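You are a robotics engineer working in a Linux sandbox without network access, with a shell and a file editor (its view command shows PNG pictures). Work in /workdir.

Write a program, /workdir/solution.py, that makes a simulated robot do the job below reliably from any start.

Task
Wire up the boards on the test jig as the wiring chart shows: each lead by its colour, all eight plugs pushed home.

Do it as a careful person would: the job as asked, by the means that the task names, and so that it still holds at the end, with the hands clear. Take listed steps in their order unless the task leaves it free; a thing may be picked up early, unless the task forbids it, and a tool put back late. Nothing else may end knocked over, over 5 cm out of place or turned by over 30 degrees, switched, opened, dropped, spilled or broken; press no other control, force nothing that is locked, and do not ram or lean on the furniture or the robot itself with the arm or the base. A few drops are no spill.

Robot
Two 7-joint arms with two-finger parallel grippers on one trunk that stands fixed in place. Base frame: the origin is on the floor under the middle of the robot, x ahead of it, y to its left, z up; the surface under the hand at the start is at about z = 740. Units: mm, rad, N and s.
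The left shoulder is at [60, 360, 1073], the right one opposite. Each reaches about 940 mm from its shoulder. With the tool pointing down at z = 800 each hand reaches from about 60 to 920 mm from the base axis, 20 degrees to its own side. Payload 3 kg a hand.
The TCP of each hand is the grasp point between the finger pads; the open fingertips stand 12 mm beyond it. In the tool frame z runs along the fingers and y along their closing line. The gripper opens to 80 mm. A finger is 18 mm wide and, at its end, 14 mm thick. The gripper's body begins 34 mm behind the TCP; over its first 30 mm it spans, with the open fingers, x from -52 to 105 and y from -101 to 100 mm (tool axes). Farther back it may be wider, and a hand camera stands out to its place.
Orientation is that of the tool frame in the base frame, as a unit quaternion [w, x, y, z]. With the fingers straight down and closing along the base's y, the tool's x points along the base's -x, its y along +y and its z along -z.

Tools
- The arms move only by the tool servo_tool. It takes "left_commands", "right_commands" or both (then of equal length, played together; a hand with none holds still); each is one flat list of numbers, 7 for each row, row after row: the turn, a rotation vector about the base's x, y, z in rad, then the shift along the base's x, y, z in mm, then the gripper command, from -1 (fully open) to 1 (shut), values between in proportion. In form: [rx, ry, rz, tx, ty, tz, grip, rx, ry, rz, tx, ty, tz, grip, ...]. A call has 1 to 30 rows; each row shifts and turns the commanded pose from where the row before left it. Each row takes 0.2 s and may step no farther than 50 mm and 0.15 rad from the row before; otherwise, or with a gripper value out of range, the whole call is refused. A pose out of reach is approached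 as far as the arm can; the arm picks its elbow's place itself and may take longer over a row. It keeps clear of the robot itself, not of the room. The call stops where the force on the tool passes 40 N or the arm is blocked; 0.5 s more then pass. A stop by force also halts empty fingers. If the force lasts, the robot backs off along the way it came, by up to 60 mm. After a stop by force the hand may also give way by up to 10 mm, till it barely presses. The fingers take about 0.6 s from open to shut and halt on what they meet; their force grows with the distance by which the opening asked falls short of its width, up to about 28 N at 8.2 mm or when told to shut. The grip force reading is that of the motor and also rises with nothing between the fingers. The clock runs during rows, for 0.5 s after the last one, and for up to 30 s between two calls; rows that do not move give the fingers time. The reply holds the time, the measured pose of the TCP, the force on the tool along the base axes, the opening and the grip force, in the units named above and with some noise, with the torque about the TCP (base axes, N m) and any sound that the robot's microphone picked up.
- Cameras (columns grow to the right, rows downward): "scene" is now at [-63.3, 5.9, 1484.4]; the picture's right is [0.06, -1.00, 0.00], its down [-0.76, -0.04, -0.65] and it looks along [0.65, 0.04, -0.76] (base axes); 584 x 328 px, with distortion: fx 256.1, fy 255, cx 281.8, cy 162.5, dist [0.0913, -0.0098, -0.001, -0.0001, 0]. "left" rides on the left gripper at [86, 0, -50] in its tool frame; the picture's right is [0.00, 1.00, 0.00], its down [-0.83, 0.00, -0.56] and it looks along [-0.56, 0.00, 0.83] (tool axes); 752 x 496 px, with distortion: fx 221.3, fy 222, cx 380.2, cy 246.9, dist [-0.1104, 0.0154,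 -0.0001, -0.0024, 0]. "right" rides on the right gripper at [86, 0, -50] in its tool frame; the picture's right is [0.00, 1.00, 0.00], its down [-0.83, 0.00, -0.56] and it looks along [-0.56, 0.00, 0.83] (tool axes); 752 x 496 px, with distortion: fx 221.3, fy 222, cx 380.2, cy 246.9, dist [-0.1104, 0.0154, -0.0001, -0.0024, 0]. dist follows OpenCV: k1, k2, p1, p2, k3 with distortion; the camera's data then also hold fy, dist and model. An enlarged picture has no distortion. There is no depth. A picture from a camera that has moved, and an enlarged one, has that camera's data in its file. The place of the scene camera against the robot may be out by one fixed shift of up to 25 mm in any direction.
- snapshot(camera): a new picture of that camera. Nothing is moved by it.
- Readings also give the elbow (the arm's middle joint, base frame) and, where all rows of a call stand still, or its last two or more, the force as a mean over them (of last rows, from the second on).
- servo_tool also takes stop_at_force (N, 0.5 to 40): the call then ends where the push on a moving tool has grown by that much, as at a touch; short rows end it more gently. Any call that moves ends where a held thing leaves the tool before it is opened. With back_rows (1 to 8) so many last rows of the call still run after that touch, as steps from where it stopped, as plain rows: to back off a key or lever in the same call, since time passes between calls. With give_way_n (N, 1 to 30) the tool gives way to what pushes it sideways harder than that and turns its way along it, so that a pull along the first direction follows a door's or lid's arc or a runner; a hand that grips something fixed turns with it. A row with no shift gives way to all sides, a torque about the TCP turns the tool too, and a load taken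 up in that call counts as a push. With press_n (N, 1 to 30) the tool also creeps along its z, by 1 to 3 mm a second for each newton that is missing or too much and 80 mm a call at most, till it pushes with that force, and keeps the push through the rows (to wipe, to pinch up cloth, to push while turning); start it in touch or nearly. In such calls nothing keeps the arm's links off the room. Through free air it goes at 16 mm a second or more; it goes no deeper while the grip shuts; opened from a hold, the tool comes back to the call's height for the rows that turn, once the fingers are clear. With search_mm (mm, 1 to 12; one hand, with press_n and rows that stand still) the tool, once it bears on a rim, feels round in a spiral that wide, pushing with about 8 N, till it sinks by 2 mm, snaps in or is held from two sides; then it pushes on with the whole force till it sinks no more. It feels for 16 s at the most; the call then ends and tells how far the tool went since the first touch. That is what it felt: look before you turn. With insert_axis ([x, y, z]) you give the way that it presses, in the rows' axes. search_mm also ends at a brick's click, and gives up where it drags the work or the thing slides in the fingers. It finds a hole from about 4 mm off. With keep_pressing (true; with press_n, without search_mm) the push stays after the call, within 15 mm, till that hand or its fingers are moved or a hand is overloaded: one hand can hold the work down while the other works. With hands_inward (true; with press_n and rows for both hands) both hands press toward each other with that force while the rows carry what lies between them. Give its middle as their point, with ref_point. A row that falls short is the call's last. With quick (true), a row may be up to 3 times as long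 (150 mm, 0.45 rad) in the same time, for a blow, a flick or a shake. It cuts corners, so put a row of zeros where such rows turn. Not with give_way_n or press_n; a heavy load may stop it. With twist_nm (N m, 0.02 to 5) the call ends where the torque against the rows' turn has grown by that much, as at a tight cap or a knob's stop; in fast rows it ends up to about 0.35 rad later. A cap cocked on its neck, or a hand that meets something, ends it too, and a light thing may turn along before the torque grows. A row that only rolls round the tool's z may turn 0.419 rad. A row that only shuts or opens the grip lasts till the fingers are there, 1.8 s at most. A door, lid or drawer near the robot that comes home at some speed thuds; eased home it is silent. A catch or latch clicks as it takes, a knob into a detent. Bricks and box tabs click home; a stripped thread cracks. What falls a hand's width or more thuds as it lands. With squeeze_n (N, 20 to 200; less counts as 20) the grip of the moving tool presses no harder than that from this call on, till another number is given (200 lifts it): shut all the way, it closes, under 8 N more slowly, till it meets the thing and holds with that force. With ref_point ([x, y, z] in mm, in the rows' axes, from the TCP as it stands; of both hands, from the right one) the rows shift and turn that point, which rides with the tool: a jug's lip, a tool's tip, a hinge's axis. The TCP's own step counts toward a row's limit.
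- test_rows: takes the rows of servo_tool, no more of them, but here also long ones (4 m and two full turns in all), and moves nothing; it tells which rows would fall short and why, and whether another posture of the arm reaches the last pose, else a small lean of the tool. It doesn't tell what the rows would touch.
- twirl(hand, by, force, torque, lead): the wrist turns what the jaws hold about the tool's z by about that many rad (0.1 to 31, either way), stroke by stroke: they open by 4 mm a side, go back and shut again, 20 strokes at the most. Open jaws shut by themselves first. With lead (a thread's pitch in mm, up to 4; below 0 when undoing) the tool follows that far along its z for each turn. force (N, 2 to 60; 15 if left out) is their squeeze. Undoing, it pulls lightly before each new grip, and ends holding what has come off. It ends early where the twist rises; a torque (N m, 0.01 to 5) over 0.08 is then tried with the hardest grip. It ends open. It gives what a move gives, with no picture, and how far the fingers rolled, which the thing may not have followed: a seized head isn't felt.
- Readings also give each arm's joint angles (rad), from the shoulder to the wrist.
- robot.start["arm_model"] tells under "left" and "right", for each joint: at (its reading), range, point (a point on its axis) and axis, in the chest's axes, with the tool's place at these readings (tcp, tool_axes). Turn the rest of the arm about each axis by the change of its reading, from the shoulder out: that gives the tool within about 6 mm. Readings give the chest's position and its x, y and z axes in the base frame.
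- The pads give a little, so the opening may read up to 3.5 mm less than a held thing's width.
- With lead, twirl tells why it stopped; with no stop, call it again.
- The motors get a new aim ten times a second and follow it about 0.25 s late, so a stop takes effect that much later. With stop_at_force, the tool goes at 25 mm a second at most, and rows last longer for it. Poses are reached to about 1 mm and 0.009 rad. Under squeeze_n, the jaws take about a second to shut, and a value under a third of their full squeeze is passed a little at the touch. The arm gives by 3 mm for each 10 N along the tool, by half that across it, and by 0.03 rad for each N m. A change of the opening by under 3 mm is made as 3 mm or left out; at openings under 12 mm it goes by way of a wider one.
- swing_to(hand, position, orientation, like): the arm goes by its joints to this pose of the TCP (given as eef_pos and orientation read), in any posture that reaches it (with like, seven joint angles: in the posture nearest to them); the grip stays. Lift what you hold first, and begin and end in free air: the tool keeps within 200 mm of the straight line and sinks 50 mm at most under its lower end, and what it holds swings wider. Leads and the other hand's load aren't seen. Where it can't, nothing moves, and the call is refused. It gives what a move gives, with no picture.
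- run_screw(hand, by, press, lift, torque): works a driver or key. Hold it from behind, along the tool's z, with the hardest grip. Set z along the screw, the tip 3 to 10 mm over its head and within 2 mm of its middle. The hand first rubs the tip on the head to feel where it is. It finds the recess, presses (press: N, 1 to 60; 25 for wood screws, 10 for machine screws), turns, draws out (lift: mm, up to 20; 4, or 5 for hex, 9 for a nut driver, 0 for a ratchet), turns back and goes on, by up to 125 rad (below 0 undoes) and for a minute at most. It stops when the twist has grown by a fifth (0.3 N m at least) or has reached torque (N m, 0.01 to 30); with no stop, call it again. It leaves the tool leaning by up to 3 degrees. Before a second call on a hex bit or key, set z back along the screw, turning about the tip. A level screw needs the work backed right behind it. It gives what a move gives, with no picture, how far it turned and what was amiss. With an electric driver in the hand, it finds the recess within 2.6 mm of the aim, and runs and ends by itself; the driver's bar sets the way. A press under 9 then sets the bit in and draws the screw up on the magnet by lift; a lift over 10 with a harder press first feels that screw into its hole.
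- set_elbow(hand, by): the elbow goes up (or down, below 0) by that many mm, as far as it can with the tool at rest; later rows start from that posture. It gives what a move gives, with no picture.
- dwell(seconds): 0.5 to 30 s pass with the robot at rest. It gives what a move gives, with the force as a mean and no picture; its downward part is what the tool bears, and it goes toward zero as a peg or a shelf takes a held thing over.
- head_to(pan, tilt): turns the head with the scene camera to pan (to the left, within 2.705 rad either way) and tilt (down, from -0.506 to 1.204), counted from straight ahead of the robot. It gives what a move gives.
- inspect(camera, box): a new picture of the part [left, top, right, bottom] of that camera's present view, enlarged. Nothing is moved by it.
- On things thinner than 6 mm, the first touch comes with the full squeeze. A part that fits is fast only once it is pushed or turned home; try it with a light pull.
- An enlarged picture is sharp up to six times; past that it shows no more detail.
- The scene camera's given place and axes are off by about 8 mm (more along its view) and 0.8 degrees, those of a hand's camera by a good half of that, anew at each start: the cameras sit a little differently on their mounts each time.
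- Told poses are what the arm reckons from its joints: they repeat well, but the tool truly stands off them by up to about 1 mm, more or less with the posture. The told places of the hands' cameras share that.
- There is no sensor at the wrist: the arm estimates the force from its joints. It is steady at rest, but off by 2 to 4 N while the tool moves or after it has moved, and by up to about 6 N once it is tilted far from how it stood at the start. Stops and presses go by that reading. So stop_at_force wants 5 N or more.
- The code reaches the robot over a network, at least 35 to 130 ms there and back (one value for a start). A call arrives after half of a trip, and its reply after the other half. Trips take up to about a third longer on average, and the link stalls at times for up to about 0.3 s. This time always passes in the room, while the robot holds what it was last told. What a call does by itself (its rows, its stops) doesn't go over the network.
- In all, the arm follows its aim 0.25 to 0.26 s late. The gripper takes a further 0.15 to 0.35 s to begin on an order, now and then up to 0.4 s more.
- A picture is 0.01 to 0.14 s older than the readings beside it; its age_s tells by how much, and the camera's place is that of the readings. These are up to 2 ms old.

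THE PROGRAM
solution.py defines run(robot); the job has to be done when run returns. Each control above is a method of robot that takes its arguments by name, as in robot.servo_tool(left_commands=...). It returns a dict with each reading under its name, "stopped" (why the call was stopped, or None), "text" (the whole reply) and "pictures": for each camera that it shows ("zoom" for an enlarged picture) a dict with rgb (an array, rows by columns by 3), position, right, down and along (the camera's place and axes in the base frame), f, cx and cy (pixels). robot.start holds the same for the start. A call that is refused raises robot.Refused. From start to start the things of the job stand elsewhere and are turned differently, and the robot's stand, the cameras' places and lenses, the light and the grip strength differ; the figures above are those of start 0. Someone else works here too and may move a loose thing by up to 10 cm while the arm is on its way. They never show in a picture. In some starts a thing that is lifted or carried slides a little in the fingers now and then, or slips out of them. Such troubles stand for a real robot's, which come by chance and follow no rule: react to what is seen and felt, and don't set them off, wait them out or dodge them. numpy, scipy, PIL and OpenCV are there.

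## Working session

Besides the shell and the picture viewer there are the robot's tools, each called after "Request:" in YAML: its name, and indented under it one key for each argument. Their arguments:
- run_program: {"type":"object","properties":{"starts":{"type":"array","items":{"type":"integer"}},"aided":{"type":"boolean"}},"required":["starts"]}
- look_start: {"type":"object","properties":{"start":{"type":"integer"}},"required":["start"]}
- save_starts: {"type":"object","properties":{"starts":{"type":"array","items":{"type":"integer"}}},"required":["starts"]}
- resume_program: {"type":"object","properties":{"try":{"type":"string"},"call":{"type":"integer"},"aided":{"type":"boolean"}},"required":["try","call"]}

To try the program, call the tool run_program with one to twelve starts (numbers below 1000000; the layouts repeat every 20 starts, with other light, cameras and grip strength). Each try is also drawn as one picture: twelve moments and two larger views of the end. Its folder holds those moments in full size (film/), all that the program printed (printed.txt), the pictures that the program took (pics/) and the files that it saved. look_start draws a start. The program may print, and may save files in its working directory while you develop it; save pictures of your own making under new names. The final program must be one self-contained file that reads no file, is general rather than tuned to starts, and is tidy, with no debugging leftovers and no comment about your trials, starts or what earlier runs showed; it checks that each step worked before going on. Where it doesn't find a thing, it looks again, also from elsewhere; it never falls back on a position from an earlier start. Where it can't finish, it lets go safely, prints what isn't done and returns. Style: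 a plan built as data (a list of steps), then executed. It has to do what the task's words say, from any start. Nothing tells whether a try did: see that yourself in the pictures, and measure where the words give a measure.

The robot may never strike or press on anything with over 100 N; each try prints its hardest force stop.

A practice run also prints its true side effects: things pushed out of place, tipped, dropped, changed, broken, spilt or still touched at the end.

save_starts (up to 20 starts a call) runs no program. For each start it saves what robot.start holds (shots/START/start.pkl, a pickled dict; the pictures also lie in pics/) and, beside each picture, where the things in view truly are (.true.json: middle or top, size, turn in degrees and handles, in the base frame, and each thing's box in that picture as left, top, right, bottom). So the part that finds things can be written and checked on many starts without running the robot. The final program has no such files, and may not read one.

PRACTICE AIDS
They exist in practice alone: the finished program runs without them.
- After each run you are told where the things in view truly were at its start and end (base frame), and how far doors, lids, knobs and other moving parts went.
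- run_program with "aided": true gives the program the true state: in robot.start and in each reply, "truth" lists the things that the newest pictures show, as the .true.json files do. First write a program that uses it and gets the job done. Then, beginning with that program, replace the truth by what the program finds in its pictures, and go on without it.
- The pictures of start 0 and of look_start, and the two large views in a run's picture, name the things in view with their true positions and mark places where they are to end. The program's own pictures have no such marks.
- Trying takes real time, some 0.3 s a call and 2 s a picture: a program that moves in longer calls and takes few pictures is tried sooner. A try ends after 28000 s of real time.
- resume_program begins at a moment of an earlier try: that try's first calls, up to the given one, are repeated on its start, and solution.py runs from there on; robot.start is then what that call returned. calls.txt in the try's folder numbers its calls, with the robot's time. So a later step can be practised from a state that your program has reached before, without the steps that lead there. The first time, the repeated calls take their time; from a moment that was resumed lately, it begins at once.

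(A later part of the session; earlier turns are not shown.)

Request:
run_program:
  starts: [4,5,6,12,16,17]
  aided: true

```text
start 4: the program ran to its end; ended at 34 s after 31 calls; force stops 0; side effects: none; picture: runs/007_start4/film.png
truly, at the start (base frame, mm): yellow lead middle [387.0, 217.0, 743.0]; yellow plug middle [460.0, 293.0, 747.0], turned -64.0 degrees; yellow plug middle [492.0, 228.0, 747.0], turned -64.0 degrees; orange lead middle [438.0, 65.0, 743.0]; orange plug middle [532.0, 113.0, 747.0], turned -83.0 degrees; orange plug middle [541.0, 42.0, 747.0], turned -83.0 degrees; blue lead middle [443.0, -41.0, 743.0]; blue plug middle [537.0, 1.0, 747.0], turned -82.0 degrees; blue plug middle [546.0, -70.0, 747.0], turned -82.0 degrees; green lead middle [293.0, -94.0, 741.0]; green plug middle [399.0, -81.0, 747.0], turned -102.0 degrees; green plug middle [384.0, -152.0, 747.0], turned -102.0 degrees; cloth middle [499.0, -526.0, 760.0], its own corners [[407.0, -492.0, 753.0], [444.0, -541.0, 741.0], [555.0, -621.0, 743.0], [500.0, -452.0, 741.0]], 23% lying open; wiring chart middle [801.0, 38.0, 873.0], turned -91.0 degrees
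truly, at the end (base frame, mm): yellow lead middle [387.0, 217.0, 743.0]; yellow plug middle [460.0, 293.0, 747.0], turned -64.0 degrees; yellow plug middle [492.0, 228.0, 747.0], turned -64.0 degrees; orange lead middle [438.0, 65.0, 743.0]; orange plug middle [532.0, 113.0, 747.0], turned -83.0 degrees; orange plug middle [541.0, 42.0, 747.0], turned -83.0 degrees; blue lead middle [443.0, -41.0, 743.0]; blue plug middle [537.0, 1.0, 747.0], turned -82.0 degrees; blue plug middle [546.0, -70.0, 747.0], turned -82.0 degrees; green lead middle [293.0, -94.0, 741.0]; green plug middle [399.0, -81.0, 747.0], turned -102.0 degrees; green plug middle [384.0, -152.0, 747.0], turned -102.0 degrees; cloth middle [499.0, -526.0, 760.0], its own corners [[407.0, -492.0, 753.0], [444.0, -541.0, 741.0], [555.0, -621.0, 743.0], [500.0, -452.0, 741.0]], 23% lying open
  [pic 1 left find_jig call 3 t 3.8]
  [pic 2 left find_jig call 4 t 3.8]
  [pic 3 left calibrate call 6 t 5.9]
  [pic 4 left calibrate call 8 t 8.2]
  [pic 5 left calibrate call 10 t 10.4]
  [pic 6 left calibrate call 12 t 12.7]
left Jig(middle=array([599.98,  56.26, 773.41]), yaw=np.float64(0.0007782537189218724)) [-0.81  2.15  3.2 ] [ 0.16 -0.67  0.09]
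  [pic 7 left run call 14 t 15.5]
  [pic 8 right find_jig call 17 t 20.3]
  [pic 9 right find_jig call 18 t 20.3]
  [pic 10 right calibrate call 20 t 22.0]
  [pic 11 right calibrate call 22 t 24.3]
  [pic 12 right calibrate call 24 t 26.5]
  [pic 13 right calibrate call 26 t 28.8]
right Jig(middle=array([599.3 ,  57.21, 772.52]), yaw=np.float64(0.0031196146967880168)) [0.75 1.14 6.67] [-0.15  0.03  0.01]
  [pic 14 right run call 28 t 31.6]
  [pic 15 scene read_wiring call 31 t 34.2]
{'yellow': ('A', 'C'), 'orange': ('D', 'E'), 'blue': ('H', 'J'), 'green': ('G', 'K')}

start 5: the program ran to its end; ended at 37 s after 31 calls; force stops 0; side effects: none; picture: runs/007_start5/film.png
truly, at the start (base frame, mm): yellow lead middle [367.0, 228.0, 743.0]; yellow plug middle [467.0, 263.0, 747.0], turned -90.0 degrees; yellow plug middle [465.0, 191.0, 747.0], turned -91.0 degrees; orange lead middle [448.0, 201.0, 743.0]; orange plug middle [553.0, 195.0, 747.0], turned -113.0 degrees; orange plug middle [525.0, 129.0, 747.0], turned -113.0 degrees; blue lead middle [423.0, 42.0, 743.0]; blue plug middle [528.0, 41.0, 747.0], turned -111.0 degrees; blue plug middle [503.0, -26.0, 747.0], turned -111.0 degrees; green lead middle [408.0, -163.0, 743.0]; green plug middle [514.0, -146.0, 747.0], turned -101.0 degrees; green plug middle [500.0, -217.0, 747.0], turned -101.0 degrees; cloth middle [549.0, -526.0, 760.0], its own corners [[457.0, -492.0, 753.0], [494.0, -541.0, 741.0], [605.0, -621.0, 743.0], [550.0, -452.0, 741.0]], 23% lying open; wiring chart middle [853.0, 65.0, 873.0], turned -88.0 degrees
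truly, at the end (base frame, mm): yellow lead middle [367.0, 228.0, 743.0]; yellow plug middle [467.0, 263.0, 747.0], turned -90.0 degrees; yellow plug middle [465.0, 191.0, 747.0], turned -91.0 degrees; orange lead middle [448.0, 201.0, 743.0]; orange plug middle [553.0, 195.0, 747.0], turned -113.0 degrees; orange plug middle [525.0, 129.0, 747.0], turned -113.0 degrees; blue lead middle [423.0, 42.0, 743.0]; blue plug middle [528.0, 41.0, 747.0], turned -111.0 degrees; blue plug middle [503.0, -26.0, 747.0], turned -111.0 degrees; green lead middle [408.0, -163.0, 743.0]; green plug middle [514.0, -146.0, 747.0], turned -101.0 degrees; green plug middle [500.0, -217.0, 747.0], turned -101.0 degrees; cloth middle [549.0, -526.0, 760.0], its own corners [[457.0, -492.0, 753.0], [494.0, -541.0, 741.0], [605.0, -621.0, 743.0], [550.0, -452.0, 741.0]], 23% lying open
  [pic 1 left find_jig call 3 t 4.0]
  [pic 2 left find_jig call 4 t 4.0]
  [pic 3 left calibrate call 6 t 6.4]
  [pic 4 left calibrate call 8 t 8.7]
  [pic 5 left calibrate call 10 t 10.9]
  [pic 6 left calibrate call 12 t 13.2]
left Jig(middle=array([650.73,  56.47, 772.01]), yaw=np.float64(0.0010581851573017984)) [ 4.52 -0.54 -5.47] [-0.01 -0.33 -0.06]
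  [pic 7 left run call 14 t 16.0]
  [pic 8 right find_jig call 17 t 21.4]
  [pic 9 right find_jig call 18 t 21.4]
  [pic 10 right calibrate call 20 t 23.4]
  [pic 11 right calibrate call 22 t 25.6]
  [pic 12 right calibrate call 24 t 27.9]
  [pic 13 right calibrate call 26 t 30.2]
right Jig(middle=array([648.51,  56.71, 771.67]), yaw=np.float64(0.002522889321741233)) [-0.73 -5.   13.58] [ 0.17  0.03 -0.09]
  [pic 14 right run call 28 t 33.0]
  [pic 15 scene read_wiring call 31 t 36.4]
{'yellow': ('A', 'C'), 'orange': ('D', 'E'), 'blue': ('H', 'J'), 'green': ('G', 'K')}

start 6: the program ran to its end; ended at 35 s after 31 calls; force stops 0; side effects: none; picture: runs/007_start6/film.png
truly, at the start (base frame, mm): yellow lead middle [506.0, 266.0, 743.0]; yellow plug middle [610.0, 281.0, 747.0], turned -102.0 degrees; yellow plug middle [595.0, 210.0, 747.0], turned -102.0 degrees; orange lead middle [492.0, 70.0, 743.0]; orange plug middle [570.0, 140.0, 747.0], turned -68.0 degrees; orange plug middle [598.0, 74.0, 747.0], turned -68.0 degrees; blue lead middle [494.0, -91.0, 743.0]; blue plug middle [583.0, -79.0, 747.0], turned -89.0 degrees; blue plug middle [584.0, -151.0, 747.0], turned -89.0 degrees; green lead middle [404.0, -122.0, 742.0]; green plug middle [504.0, -83.0, 747.0], turned -88.0 degrees; green plug middle [506.0, -155.0, 747.0], turned -88.0 degrees
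truly, at the end (base frame, mm): yellow lead middle [506.0, 266.0, 743.0]; yellow plug middle [610.0, 281.0, 747.0], turned -102.0 degrees; yellow plug middle [595.0, 210.0, 747.0], turned -102.0 degrees; orange lead middle [492.0, 70.0, 743.0]; orange plug middle [570.0, 140.0, 747.0], turned -68.0 degrees; orange plug middle [598.0, 74.0, 747.0], turned -68.0 degrees; blue lead middle [494.0, -91.0, 743.0]; blue plug middle [583.0, -79.0, 747.0], turned -89.0 degrees; blue plug middle [584.0, -151.0, 747.0], turned -89.0 degrees; green lead middle [404.0, -122.0, 742.0]; green plug middle [504.0, -83.0, 747.0], turned -88.0 degrees; green plug middle [506.0, -155.0, 747.0], turned -88.0 degrees; cloth middle [599.0, -576.0, 760.0], its own corners [[507.0, -542.0, 753.0], [544.0, -590.0, 741.0], [655.0, -671.0, 743.0], [600.0, -502.0, 741.0]], 23% lying open
  [pic 1 left find_jig call 3 t 3.5]
  [pic 2 left find_jig call 4 t 3.5]
  [pic 3 left calibrate call 6 t 5.9]
  [pic 4 left calibrate call 8 t 8.1]
  [pic 5 left calibrate call 10 t 10.4]
  [pic 6 left calibrate call 12 t 12.6]
left Jig(middle=array([700.69,   6.4 , 772.37]), yaw=np.float64(0.00237305373078877)) [ 1.29 -1.79 -3.28] [ 0.26  0.36 -0.44]
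  [pic 7 left run call 14 t 15.4]
  [pic 8 right find_jig call 17 t 20.4]
  [pic 9 right find_jig call 18 t 20.4]
  [pic 10 right calibrate call 20 t 22.8]
  [pic 11 right calibrate call 22 t 25.0]
  [pic 12 right calibrate call 24 t 27.2]
  [pic 13 right calibrate call 26 t 29.6]
right Jig(middle=array([699.4 ,   7.67, 771.23]), yaw=np.float64(0.002816475085442821)) [ 1.36 -0.05  1.19] [-0.51  0.7  -0.55]
  [pic 14 right run call 28 t 32.4]
  [pic 15 scene read_wiring call 31 t 34.8]
{'yellow': ('A', 'C'), 'orange': ('D', 'E'), 'blue': ('H', 'J'), 'green': ('G', 'K')}

start 12: the program ran to its end; ended at 38 s after 31 calls; force stops 0; side effects: none; picture: runs/007_start12/film.png
truly, at the start (base frame, mm): yellow lead middle [621.0, 193.0, 743.0]; yellow plug middle [680.0, 279.0, 747.0], turned -54.0 degrees; yellow plug middle [722.0, 222.0, 747.0], turned -54.0 degrees; orange lead middle [595.0, 157.0, 744.0]; orange plug middle [700.0, 174.0, 747.0], turned -101.0 degrees; orange plug middle [683.0, 103.0, 747.0], turned -97.0 degrees; blue lead middle [639.0, -71.0, 743.0]; blue plug middle [724.0, -9.0, 747.0], turned -74.0 degrees; blue plug middle [744.0, -78.0, 747.0], turned -74.0 degrees; green lead middle [601.0, -171.0, 743.0]; green plug middle [707.0, -184.0, 747.0], turned -117.0 degrees; green plug middle [675.0, -249.0, 747.0], turned -117.0 degrees
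truly, at the end (base frame, mm): yellow lead middle [621.0, 193.0, 743.0]; yellow plug middle [680.0, 279.0, 747.0], turned -54.0 degrees; yellow plug middle [722.0, 222.0, 747.0], turned -54.0 degrees; orange lead middle [595.0, 157.0, 744.0]; orange plug middle [700.0, 174.0, 747.0], turned -101.0 degrees; orange plug middle [683.0, 103.0, 747.0], turned -97.0 degrees; blue lead middle [639.0, -71.0, 743.0]; blue plug middle [724.0, -9.0, 747.0], turned -74.0 degrees; blue plug middle [744.0, -78.0, 747.0], turned -74.0 degrees; green lead middle [601.0, -171.0, 743.0]; green plug middle [707.0, -184.0, 747.0], turned -117.0 degrees; green plug middle [675.0, -249.0, 747.0], turned -117.0 degrees; cloth middle [699.0, -526.0, 760.0], its own corners [[607.0, -492.0, 753.0], [644.0, -540.0, 741.0], [755.0, -621.0, 743.0], [700.0, -452.0, 741.0]], 23% lying open
  [pic 1 left find_jig call 3 t 4.4]
  [pic 2 left find_jig call 4 t 4.4]
  [pic 3 left calibrate call 6 t 7.2]
  [pic 4 left calibrate call 8 t 9.5]
  [pic 5 left calibrate call 10 t 11.8]
  [pic 6 left calibrate call 12 t 14.1]
left Jig(middle=array([799.82,  55.34, 772.09]), yaw=np.float64(5.7402357814829785e-05)) [ -3.47   3.66 -12.4 ] [-0.37  0.51  0.25]
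  [pic 7 left run call 14 t 16.9]
  [pic 8 right find_jig call 17 t 22.1]
  [pic 9 right find_jig call 18 t 22.1]
  [pic 10 right calibrate call 20 t 24.7]
  [pic 11 right calibrate call 22 t 27.1]
  [pic 12 right calibrate call 24 t 29.3]
  [pic 13 right calibrate call 26 t 31.6]
right Jig(middle=array([799.09,  56.82, 771.58]), yaw=np.float64(0.0011421031677063406)) [ 2.13 -4.41 10.33] [-0.24  0.06 -0.09]
  [pic 14 right run call 28 t 34.4]
  [pic 15 scene read_wiring call 31 t 37.4]
{'yellow': ('A', 'C'), 'orange': ('D', 'E'), 'blue': ('H', 'J'), 'green': ('G', 'K')}

start 16: the program ran to its end; ended at 36 s after 31 calls; force stops 0; side effects: none; picture: runs/007_start16/film.png
truly, at the start (base frame, mm): yellow lead middle [471.0, 123.0, 743.0]; yellow plug middle [575.0, 139.0, 747.0], turned -101.0 degrees; yellow plug middle [562.0, 73.0, 747.0], turned -97.0 degrees; orange lead middle [593.0, 115.0, 744.0]; orange plug middle [677.0, 190.0, 747.0], turned -104.0 degrees; orange plug middle [660.0, 120.0, 747.0], turned -102.0 degrees; blue lead middle [596.0, 7.0, 743.0]; blue plug middle [700.0, -9.0, 747.0], turned -119.0 degrees; blue plug middle [665.0, -72.0, 747.0], turned -119.0 degrees; green lead middle [547.0, -131.0, 743.0]; green plug middle [654.0, -132.0, 747.0], turned -110.0 degrees; green plug middle [630.0, -200.0, 747.0], turned -110.0 degrees
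truly, at the end (base frame, mm): yellow lead middle [471.0, 123.0, 743.0]; yellow plug middle [575.0, 139.0, 747.0], turned -101.0 degrees; yellow plug middle [562.0, 73.0, 747.0], turned -97.0 degrees; orange lead middle [593.0, 115.0, 744.0]; orange plug middle [677.0, 190.0, 747.0], turned -104.0 degrees; orange plug middle [660.0, 120.0, 747.0], turned -102.0 degrees; blue lead middle [596.0, 7.0, 743.0]; blue plug middle [700.0, -9.0, 747.0], turned -119.0 degrees; blue plug middle [665.0, -72.0, 747.0], turned -119.0 degrees; green lead middle [547.0, -131.0, 743.0]; green plug middle [654.0, -132.0, 747.0], turned -110.0 degrees; green plug middle [630.0, -200.0, 747.0], turned -110.0 degrees; cloth middle [649.0, -576.0, 760.0], its own corners [[557.0, -542.0, 753.0], [594.0, -590.0, 741.0], [705.0, -671.0, 743.0], [650.0, -502.0, 741.0]], 23% lying open
  [pic 1 left find_jig call 3 t 3.9]
  [pic 2 left find_jig call 4 t 3.9]
  [pic 3 left calibrate call 6 t 6.5]
  [pic 4 left calibrate call 8 t 8.8]
  [pic 5 left calibrate call 10 t 11.0]
  [pic 6 left calibrate call 12 t 13.3]
left Jig(middle=array([749.65,   6.48, 772.31]), yaw=np.float64(0.0013059663987781379)) [ 5.1  -5.56  8.95] [ 0.08  0.21 -0.02]
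  [pic 7 left run call 14 t 16.1]
  [pic 8 right find_jig call 17 t 21.0]
  [pic 9 right find_jig call 18 t 21.0]
  [pic 10 right calibrate call 20 t 23.6]
  [pic 11 right calibrate call 22 t 25.8]
  [pic 12 right calibrate call 24 t 28.1]
  [pic 13 right calibrate call 26 t 30.4]
right Jig(middle=array([748.94,   6.11, 771.95]), yaw=np.float64(0.002004630001025232)) [-3.8   4.53 -0.66] [-0.09  0.43  0.05]
  [pic 14 right run call 28 t 33.1]
  [pic 15 scene read_wiring call 31 t 35.8]
{'yellow': ('A', 'C'), 'orange': ('D', 'E'), 'blue': ('H', 'J'), 'green': ('G', 'K')}

start 17: the program ran to its end; ended at 36 s after 31 calls; force stops 0; side effects: none; picture: runs/007_start17/film.png
truly, at the start (base frame, mm): yellow lead middle [473.0, 266.0, 743.0]; yellow plug middle [573.0, 296.0, 747.0], turned -93.0 degrees; yellow plug middle [569.0, 224.0, 747.0], turned -93.0 degrees; orange lead middle [454.0, 12.0, 743.0]; orange plug middle [538.0, 76.0, 747.0], turned -73.0 degrees; orange plug middle [560.0, 7.0, 747.0], turned -72.0 degrees; blue lead middle [544.0, 16.0, 743.0]; blue plug middle [647.0, -3.0, 747.0], turned -121.0 degrees; blue plug middle [611.0, -65.0, 747.0], turned -121.0 degrees; green lead middle [446.0, -221.0, 743.0]; green plug middle [546.0, -182.0, 747.0], turned -88.0 degrees; green plug middle [548.0, -254.0, 747.0], turned -88.0 degrees; wiring chart middle [893.0, -23.0, 873.0], turned -90.0 degrees
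truly, at the end (base frame, mm): yellow lead middle [473.0, 266.0, 743.0]; yellow plug middle [573.0, 296.0, 747.0], turned -93.0 degrees; yellow plug middle [569.0, 224.0, 747.0], turned -93.0 degrees; orange lead middle [454.0, 12.0, 743.0]; orange plug middle [538.0, 76.0, 747.0], turned -73.0 degrees; orange plug middle [560.0, 7.0, 747.0], turned -72.0 degrees; blue lead middle [544.0, 16.0, 743.0]; blue plug middle [647.0, -3.0, 747.0], turned -121.0 degrees; blue plug middle [611.0, -65.0, 747.0], turned -121.0 degrees; green lead middle [446.0, -221.0, 743.0]; green plug middle [546.0, -182.0, 747.0], turned -88.0 degrees; green plug middle [548.0, -254.0, 747.0], turned -88.0 degrees; cloth middle [599.0, -576.0, 760.0], its own corners [[507.0, -542.0, 753.0], [544.0, -590.0, 741.0], [655.0, -671.0, 743.0], [600.0, -502.0, 741.0]], 23% lying open
  [pic 1 left find_jig call 3 t 4.2]
  [pic 2 left find_jig call 4 t 4.2]
  [pic 3 left calibrate call 6 t 6.5]
  [pic 4 left calibrate call 8 t 8.8]
  [pic 5 left calibrate call 10 t 11.1]
  [pic 6 left calibrate call 12 t 13.3]
left Jig(middle=array([699.85,   4.83, 772.87]), yaw=np.float64(0.00018380187158367745)) [ 0.85 -0.48  6.48] [-0.04 -0.13 -0.43]
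  [pic 7 left run call 14 t 16.1]
  [pic 8 right find_jig call 17 t 21.2]
  [pic 9 right find_jig call 18 t 21.2]
  [pic 10 right calibrate call 20 t 23.3]
  [pic 11 right calibrate call 22 t 25.6]
  [pic 12 right calibrate call 24 t 27.9]
  [pic 13 right calibrate call 26 t 30.1]
right Jig(middle=array([700.37,   7.05, 772.16]), yaw=np.float64(0.0010134591300656423)) [2.04 3.54 7.47] [ 0.19 -0.38 -0.42]
  [pic 14 right run call 28 t 32.9]
  [pic 15 scene read_wiring call 31 t 35.4]
{'yellow': ('A', 'C'), 'orange': ('D', 'E'), 'blue': ('H', 'J'), 'green': ('G', 'K')}
```

```bash
cd /workdir; for d in runs/00[7-9]* runs/01[0-2]*; do echo $d; grep -v "\[pic" $d/printed.txt | cut -c1-200; grep -c "\[pic" $d/printed.txt; done; du -sh runs; df -h . | tail -1
```

```text
runs/007_start12
left Jig(middle=array([799.82,  55.34, 772.09]), yaw=np.float64(5.7402357814829785e-05)) [ -3.47   3.66 -12.4 ] [-0.37  0.51  0.25]
right Jig(middle=array([799.09,  56.82, 771.58]), yaw=np.float64(0.0011421031677063406)) [ 2.13 -4.41 10.33] [-0.24  0.06 -0.09]
{'yellow': ('A', 'C'), 'orange': ('D', 'E'), 'blue': ('H', 'J'), 'green': ('G', 'K')}
15
runs/007_start16
left Jig(middle=array([749.65,   6.48, 772.31]), yaw=np.float64(0.0013059663987781379)) [ 5.1  -5.56  8.95] [ 0.08  0.21 -0.02]
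right Jig(middle=array([748.94,   6.11, 771.95]), yaw=np.float64(0.002004630001025232)) [-3.8   4.53 -0.66] [-0.09  0.43  0.05]
{'yellow': ('A', 'C'), 'orange': ('D', 'E'), 'blue': ('H', 'J'), 'green': ('G', 'K')}
15
runs/007_start17
left Jig(middle=array([699.85,   4.83, 772.87]), yaw=np.float64(0.00018380187158367745)) [ 0.85 -0.48  6.48] [-0.04 -0.13 -0.43]
right Jig(middle=array([700.37,   7.05, 772.16]), yaw=np.float64(0.0010134591300656423)) [2.04 3.54 7.47] [ 0.19 -0.38 -0.42]
{'yellow': ('A', 'C'), 'orange': ('D', 'E'), 'blue': ('H', 'J'), 'green': ('G', 'K')}
15
runs/007_start4
left Jig(middle=array([599.98,  56.26, 773.41]), yaw=np.float64(0.0007782537189218724)) [-0.81  2.15  3.2 ] [ 0.16 -0.67  0.09]
right Jig(middle=array([599.3 ,  57.21, 772.52]), yaw=np.float64(0.0031196146967880168)) [0.75 1.14 6.67] [-0.15  0.03  0.01]
{'yellow': ('A', 'C'), 'orange': ('D', 'E'), 'blue': ('H', 'J'), 'green': ('G', 'K')}
15
runs/007_start5
left Jig(middle=array([650.73,  56.47, 772.01]), yaw=np.float64(0.0010581851573017984)) [ 4.52 -0.54 -5.47] [-0.01 -0.33 -0.06]
right Jig(middle=array([648.51,  56.71, 771.67]), yaw=np.float64(0.002522889321741233)) [-0.73 -5.   13.58] [ 0.17  0.03 -0.09]
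{'yellow': ('A', 'C'), 'orange': ('D', 'E'), 'blue': ('H', 'J'), 'green': ('G', 'K')}
15
runs/007_start6
left Jig(middle=array([700.69,   6.4 , 772.37]), yaw=np.float64(0.00237305373078877)) [ 1.29 -1.79 -3.28] [ 0.26  0.36 -0.44]
right Jig(middle=array([699.4 ,   7.67, 771.23]), yaw=np.float64(0.002816475085442821)) [ 1.36 -0.05  1.19] [-0.51  0.7  -0.55]
{'yellow': ('A', 'C'), 'orange': ('D', 'E'), 'blue': ('H', 'J'), 'green': ('G', 'K')}
15
runs/01[0-2]*
263M	runs
/dev/vda        252G  1.7G   80G   3% /grep: runs/01[0-2]*/printed.txt: No such file or directory
grep: runs/01[0-2]*/printed.txt: No such file or directory
```

```bash
cd /workdir; ls; ls src dev runs; wc -l src/*; cat src/a_head.py src/b_jig.py
```

```text
__pycache__
dev
pics
runs
shots
solution.py
src
start0
dev:
ba1.py
ba2.py
col.py
core.py
dbg.py
e1.py
e2.py
e3.py
e4.py
m0.png
m1.png
mk.sh
mont.py
sheet.png
sheet.py
t1.py
t2.py
t3.py
u.py
xlib.py

runs:
002_start1
003_start0
004_start0
005_start0
006_start0
007_start12
007_start16
007_start17
007_start4
007_start5
007_start6

src:
a_head.py
b_jig.py
c_plug.py
e_hand.py
  128 src/a_head.py
  169 src/b_jig.py
  147 src/c_plug.py
  180 src/e_hand.py
  624 total
"""Wire up the boards on the test jig as the wiring chart shows.

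Each hand calibrates its camera on the jig's sockets, and the chart is read.
Then the plugs go in one by one: find them from above, choose one that lies
free, take it by its sides, see how it sits in the fingers, and push it home.
All lengths are in mm, angles in rad, places in the robot's base frame.
"""
from dataclasses import dataclass, field
from itertools import permutations

import cv2
import numpy as np
from scipy.ndimage import map_coordinates
from scipy.optimize import least_squares
from scipy.spatial.transform import Rotation

# The jig: each socket's place along the row (to the left of its middle) and its kind.
SOCKETS = {
    "A": (267.5, "barrel"), "B": (197.5, "barrel"), "C": (147.5, "barrel"),
    "D": (97.5, "barrel"), "E": (39.5, "barrel"), "F": (-8.5, "jack"),
    "G": (-56.5, "jack"), "H": (-104.5, "flat"), "J": (-177.5, "flat"),
    "K": (-267.5, "jack"),
}
HOLE_SIZE = {"barrel": (6.3, 6.3), "jack": (4.3, 4.3), "flat": (16.3, 6.2)}
HOLE_HEIGHT = 31.7          # of the sockets' axes over the table
TABLE_Z = 740.0             # first guess; each hand measures it with the jig

# The leads: hue range in degrees, kind of plug, width of its body, length of its pin.
LEADS = {
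    "yellow": dict(hue=(35, 68), kind="barrel", width=14.0, pin=10.0),
    "orange": dict(hue=(5, 31), kind="barrel", width=14.0, pin=10.0),
    "blue": dict(hue=(210, 240), kind="flat", width=21.0, pin=9.0),
    "green": dict(hue=(100, 165), kind="jack", width=14.0, pin=14.0),
}
BODY_LENGTH, BODY_HEIGHT, BODY_ROUNDING = 30.0, 14.0, 3.35
SLEEVE_LENGTH, SLEEVE_RADII = 10.0, (4.15, 2.9)
CORD_RADIUS = 2.2

# The robot.
SIDE = {"left": 1, "right": -1}
SHOULDER = np.array([60.0, 360.0])
REACH = 795.0               # from the shoulder, seen from above, with the fingers down
CAMERA_IN_TOOL = np.array([86.0, 0.0, -50.0])
FINGERTIP = 12.0            # beyond the TCP
FINGER_WIDTH, FINGER_THICKNESS = 18.0, 14.0
UP = np.array([0.0, 0.0, 1.0])


class Trouble(Exception):
    """A step did not work out; the message says how."""


# ---------------------------------------------------------------- geometry

def turned(yaw=0.0, pitch=0.0, roll=0.0):
    """Axes whose x heads along yaw and rises by pitch."""
    return Rotation.from_euler("xyz", [roll, -pitch, yaw]).as_matrix()


def fingers_down(yaw=0.0, pitch=0.0):
    """The tool's axes with the fingers down and the camera looking along yaw."""
    return turned(yaw, pitch) @ np.diag([-1.0, 1.0, -1.0])


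def heading(direction):
    return float(np.arctan2(direction[1], direction[0]))


def wrapped(angle):
    return (angle + np.pi) % (2 * np.pi) - np.pi


def disc(diameter):
    size = int(diameter) | 1
    return cv2.getStructuringElement(cv2.MORPH_ELLIPSE, (size, size))


class View:
    """A picture with its camera; mount corrects the camera's told place and axes."""

    def __init__(self, picture, mount=None):
        self.picture = picture
        self.rgb = picture["rgb"]
        self.focal = np.array([picture["f"], picture.get("fy", picture["f"])], float)
        self.centre = np.array([picture["cx"], picture["cy"]], float)
        self.dist = np.array(picture.get("dist", np.zeros(5)), float)
        told = np.array([picture["right"], picture["down"], picture["along"]], float).T
        u, _, vt = np.linalg.svd(told)
        self.told_axes = u @ vt
        self.remount(np.zeros(6) if mount is None else mount)

    def remount(self, mount):
        self.place = np.array(self.picture["position"], float) + self.told_axes @ mount[:3]
        self.axes = self.told_axes @ Rotation.from_rotvec(mount[3:]).as_matrix()

    def project(self, points):
        local = (np.asarray(points, float) - self.place) @ self.axes
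        depth = np.maximum(local[..., 2], 1e-3)
        x, y = local[..., 0] / depth, local[..., 1] / depth
        if self.dist.any():
            k1, k2, p1, p2, k3 = self.dist
            r2 = np.minimum(x * x + y * y, 9.0)
            radial = 1 + k1 * r2 + k2 * r2 ** 2 + k3 * r2 ** 3
            x, y = (x * radial + 2 * p1 * x * y + p2 * (r2 + 2 * x * x),
                    y * radial + p1 * (r2 + 2 * y * y) + 2 * p2 * x * y)
        return np.stack([x, y], -1) * self.focal + self.centre

    def on_plane(self, pixels, point, normal):
        """Where the rays through pixels of an enlarged picture meet a plane."""
        flat = (np.asarray(pixels, float) - self.centre) / self.focal
        rays = np.concatenate([flat, np.ones(flat.shape[:-1] + (1,))], -1) @ self.axes.T
        return self.place + rays * ((point - self.place) @ normal / (rays @ normal))[..., None]

    def scale(self, point):
        """Pixels to the mm at a point."""
        return self.focal[0] / max((point - self.place) @ self.axes[:, 2], 1.0)

    def shows(self, points, margin=0):
        pixels = self.project(points)
        size = np.array(self.rgb.shape[1::-1])
        return np.all((pixels >= margin) & (pixels <= size - 1 - margin), -1)

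    def sample(self, image, points):
        """The values of an image of this view at a grid of points."""
        pixels = self.project(points).astype(np.float32)
        return cv2.remap(image, pixels[..., 0], pixels[..., 1], cv2.INTER_LINEAR)


# ---------------------------------------------------------------- seeing the jig

@dataclass
class Jig:
    """The middle of the row of holes, and the heading along which plugs go in."""
    middle: np.ndarray
    yaw: float

    @property
    def axes(self):
        return turned(self.yaw)

    @property
    def table(self):
        return self.middle[2] - HOLE_HEIGHT

    def at(self, ahead, left, up=0.0):
        return self.middle + self.axes @ np.array([ahead, left, up])

    def local(self, points):
        return (points - self.middle) @ self.axes

    def hole(self, letter):
        return self.at(0.0, SOCKETS[letter][0])


def find_holes(view, height, yaw=0.0):
    """Dark spots with a socket's shape and size, as (pixel, kind, place)."""
    grey = cv2.GaussianBlur(view.rgb.astype(np.float32).mean(2), (0, 0), 0.7) + 4
    middle = view.on_plane(np.array(grey.shape[::-1]) / 2, height * UP, UP)
    size = int(np.clip(12 * view.scale(middle), 7, 121))
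    darkness = grey / cv2.morphologyEx(grey, cv2.MORPH_CLOSE, np.ones((size, size), np.uint8))
    face = turned(yaw)
    holes = []
    for level in (0.42, 0.55, 0.68):
        count, labels, stats, centres = cv2.connectedComponentsWithStats((darkness < level).astype(np.uint8))
        for i in range(1, count):
            left, top, wide, high, area = stats[i]
            pixel = centres[i]
            cut = min(left, top, grey.shape[1] - left - wide, grey.shape[0] - top - high) < 2
            if cut or area < 8 or any(np.hypot(*(pixel - h[0])) < max(wide, high) / 2 for h in holes):
                continue
            place = view.on_plane(pixel, height * UP, UP)
            if not 30 < (place - view.place) @ view.axes[:, 2] < 900:
                continue
            rows, columns = np.nonzero(labels[top:top + high, left:left + wide] == i)
            spread = np.cov(columns, rows) + np.eye(2) / 12
            if area < 0.91 * 4 * np.pi * np.sqrt(np.linalg.det(spread)):
                continue
            to_face = np.linalg.pinv((view.project(place + face.T[1:]) - pixel).T)
            extent = 4 * np.sqrt(np.diag(to_face @ spread @ to_face.T))
            misfit = {kind: np.abs(np.log(extent / known)).max() for kind, known in HOLE_SIZE.items()}
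            kind = min(misfit, key=misfit.get)
            if misfit[kind] < 0.35:
                holes.append((pixel, kind, place))
    return holes


def match_row(holes, eye):
    """The jig whose row of sockets explains most of the holes seen from eye, or None."""
    places = np.array([hole[2] for hole in holes])
    offsets = np.array([offset for offset, _ in SOCKETS.values()])
    alike = np.array([[(kind == "flat") == (hole[1] == "flat") for hole in holes] for _, kind in SOCKETS.values()])
    best, jig = 4.2, None
    for i, j in permutations(range(len(holes)), 2):
        step = places[i] - places[j]
        length = np.linalg.norm(step)
        if length < 150 or step[1] < 0.85 * length:
            continue
        spans = np.abs((offsets[:, None] - offsets) / length - 1) < 0.12
        for a, b in zip(*np.nonzero(spans & alike[:, [i]] & alike[:, j])):
            along = step / (offsets[a] - offsets[b])
            row = places[j] + np.outer(offsets - offsets[b], along)
            miss = np.where(alike, np.linalg.norm(row[:, None] - places, axis=2), np.inf).min(1)
            score = np.clip(1 - (miss / 4.5) ** 2, 0, None).sum()
            if score > best:
                middle = eye + (places[j] - offsets[b] * along - eye) / np.linalg.norm(along)
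                best, jig = score, Jig(middle, heading(along) - np.pi / 2)
    return jig


def adjust(sightings, jig, mount):
    """Fit the jig's place and the camera's mount to the holes seen in several views.

    Gives the jig, the mount and, for each view, the number of holes that agree with them.
    """
    def pair_up(view, holes, gate):
        pairs = []
        for letter, (_, kind) in SOCKETS.items():
            pixel = view.project(jig.hole(letter))
            alike = [h[0] for h in holes if (h[1] == "flat") == (kind == "flat")]
            near = min(alike, key=lambda p: np.hypot(*(p - pixel)), default=None)
            if near is not None and np.hypot(*(near - pixel)) < gate * view.scale(jig.hole(letter)):
                pairs.append((letter, near))
        return pairs

    def residuals(values):
        trial = Jig(values[6:9], values[9])
        out = [values[:3] / 15, values[3:6] / 0.025, [(values[8] - TABLE_Z - HOLE_HEIGHT) / 4]]
        for (view, _), pairs in zip(sightings, paired):
            view.remount(values[:6])
            for letter, pixel in pairs:
                hole = trial.hole(letter)
                out.append((view.project(hole) - pixel) / (0.5 + 0.25 * view.scale(hole)))
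        return np.concatenate(out)

    for gate in (14.0, 4.0, 1.5):
        for view, _ in sightings:
            view.remount(mount)
        paired = [pair_up(view, holes, gate) for view, holes in sightings]
        start = np.concatenate([mount, jig.middle, [jig.yaw]])
        values = least_squares(residuals, start, loss="soft_l1", x_scale=[1] * 3 + [0.005] * 3 + [1] * 3 + [0.005]).x
        mount, jig = values[:6], Jig(values[6:9], values[9])
    for view, _ in sightings:
        view.remount(mount)
    return jig, mount, [len(pair_up(view, holes, 1.0)) for view, holes in sightings]


# ---------------------------------------------------------------- reading the chart

def chart_sheet(jig, spacing):
    """A grid of points over the place behind the jig where the chart leans; rows run downward."""
    left, up = np.meshgrid(np.arange(330.0, -330.0, -spacing), np.arange(240.0, 20.0, -spacing))
    return jig.middle + np.stack([115 + up / 3, left, up], -1) @ jig.axes.T


def line_ends(mask):
    """The columns at which the largest U-shaped line in a mask has its two upper ends, or None."""
    count, labels, stats, _ = cv2.connectedComponentsWithStats(mask.astype(np.uint8))
    for i in sorted(range(1, count), key=lambda i: -stats[i, 4]):
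        left, top, wide, high, area = stats[i]
        if min(wide, high) < 22 or area > 0.65 * wide * high:
            continue
        shape = labels[top:top + high, left:left + wide] == i
        filled = np.flatnonzero(shape[:high // 2].any(0))
        legs = np.split(filled, np.flatnonzero(np.diff(filled) > 5) + 1)
        if len(legs) == 2 and all(len(leg) < 20 for leg in legs):
            return [left + leg[0] + np.nonzero(shape[:high // 2, leg[0]:leg[-1] + 1])[1].mean() for leg in legs]
    return None


def read_chart(view, jig):
    """For each colour, the two sockets that its line joins on the chart; None if that is not clear.

    The chart draws the row of sockets to scale, so the lines' ends are matched against that row.
    """
    masks = colour_masks(view.sample(view.rgb, chart_sheet(jig, 1.0)))
    ends = {colour: line_ends(mask) for colour, mask in masks.items()}
    if None in ends.values():
        return None
    columns = np.concatenate(list(ends.values()))
    letters = list(SOCKETS)
    row = -np.array([offset for offset, _ in SOCKETS.values()])
    fits = np.array([[kind == LEADS[colour]["kind"] for _, kind in SOCKETS.values()] for colour in ends for _ in "ab"])
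    readings = set()
    for scale in np.arange(0.4, 0.9, 0.005):
        for anchor in row[fits[0]]:
            drawn = columns[0] + scale * (row - anchor)
            nearest = np.where(fits, np.abs(columns[:, None] - drawn), np.inf).argmin(1)
            curve = np.polyfit(row[nearest], columns, 2) if len(set(nearest)) == 8 else None
            if curve is not None and abs(curve[0]) < 1.5e-4 * scale and \
                    np.abs(np.polyval(curve, row[nearest]) - columns).max() < 7 * scale:
                readings.add(tuple(nearest))
    if len(readings) != 1:
        return None
    nearest = readings.pop()
    return {colour: (letters[nearest[2 * k]], letters[nearest[2 * k + 1]]) for k, colour in enumerate(ends)}
```

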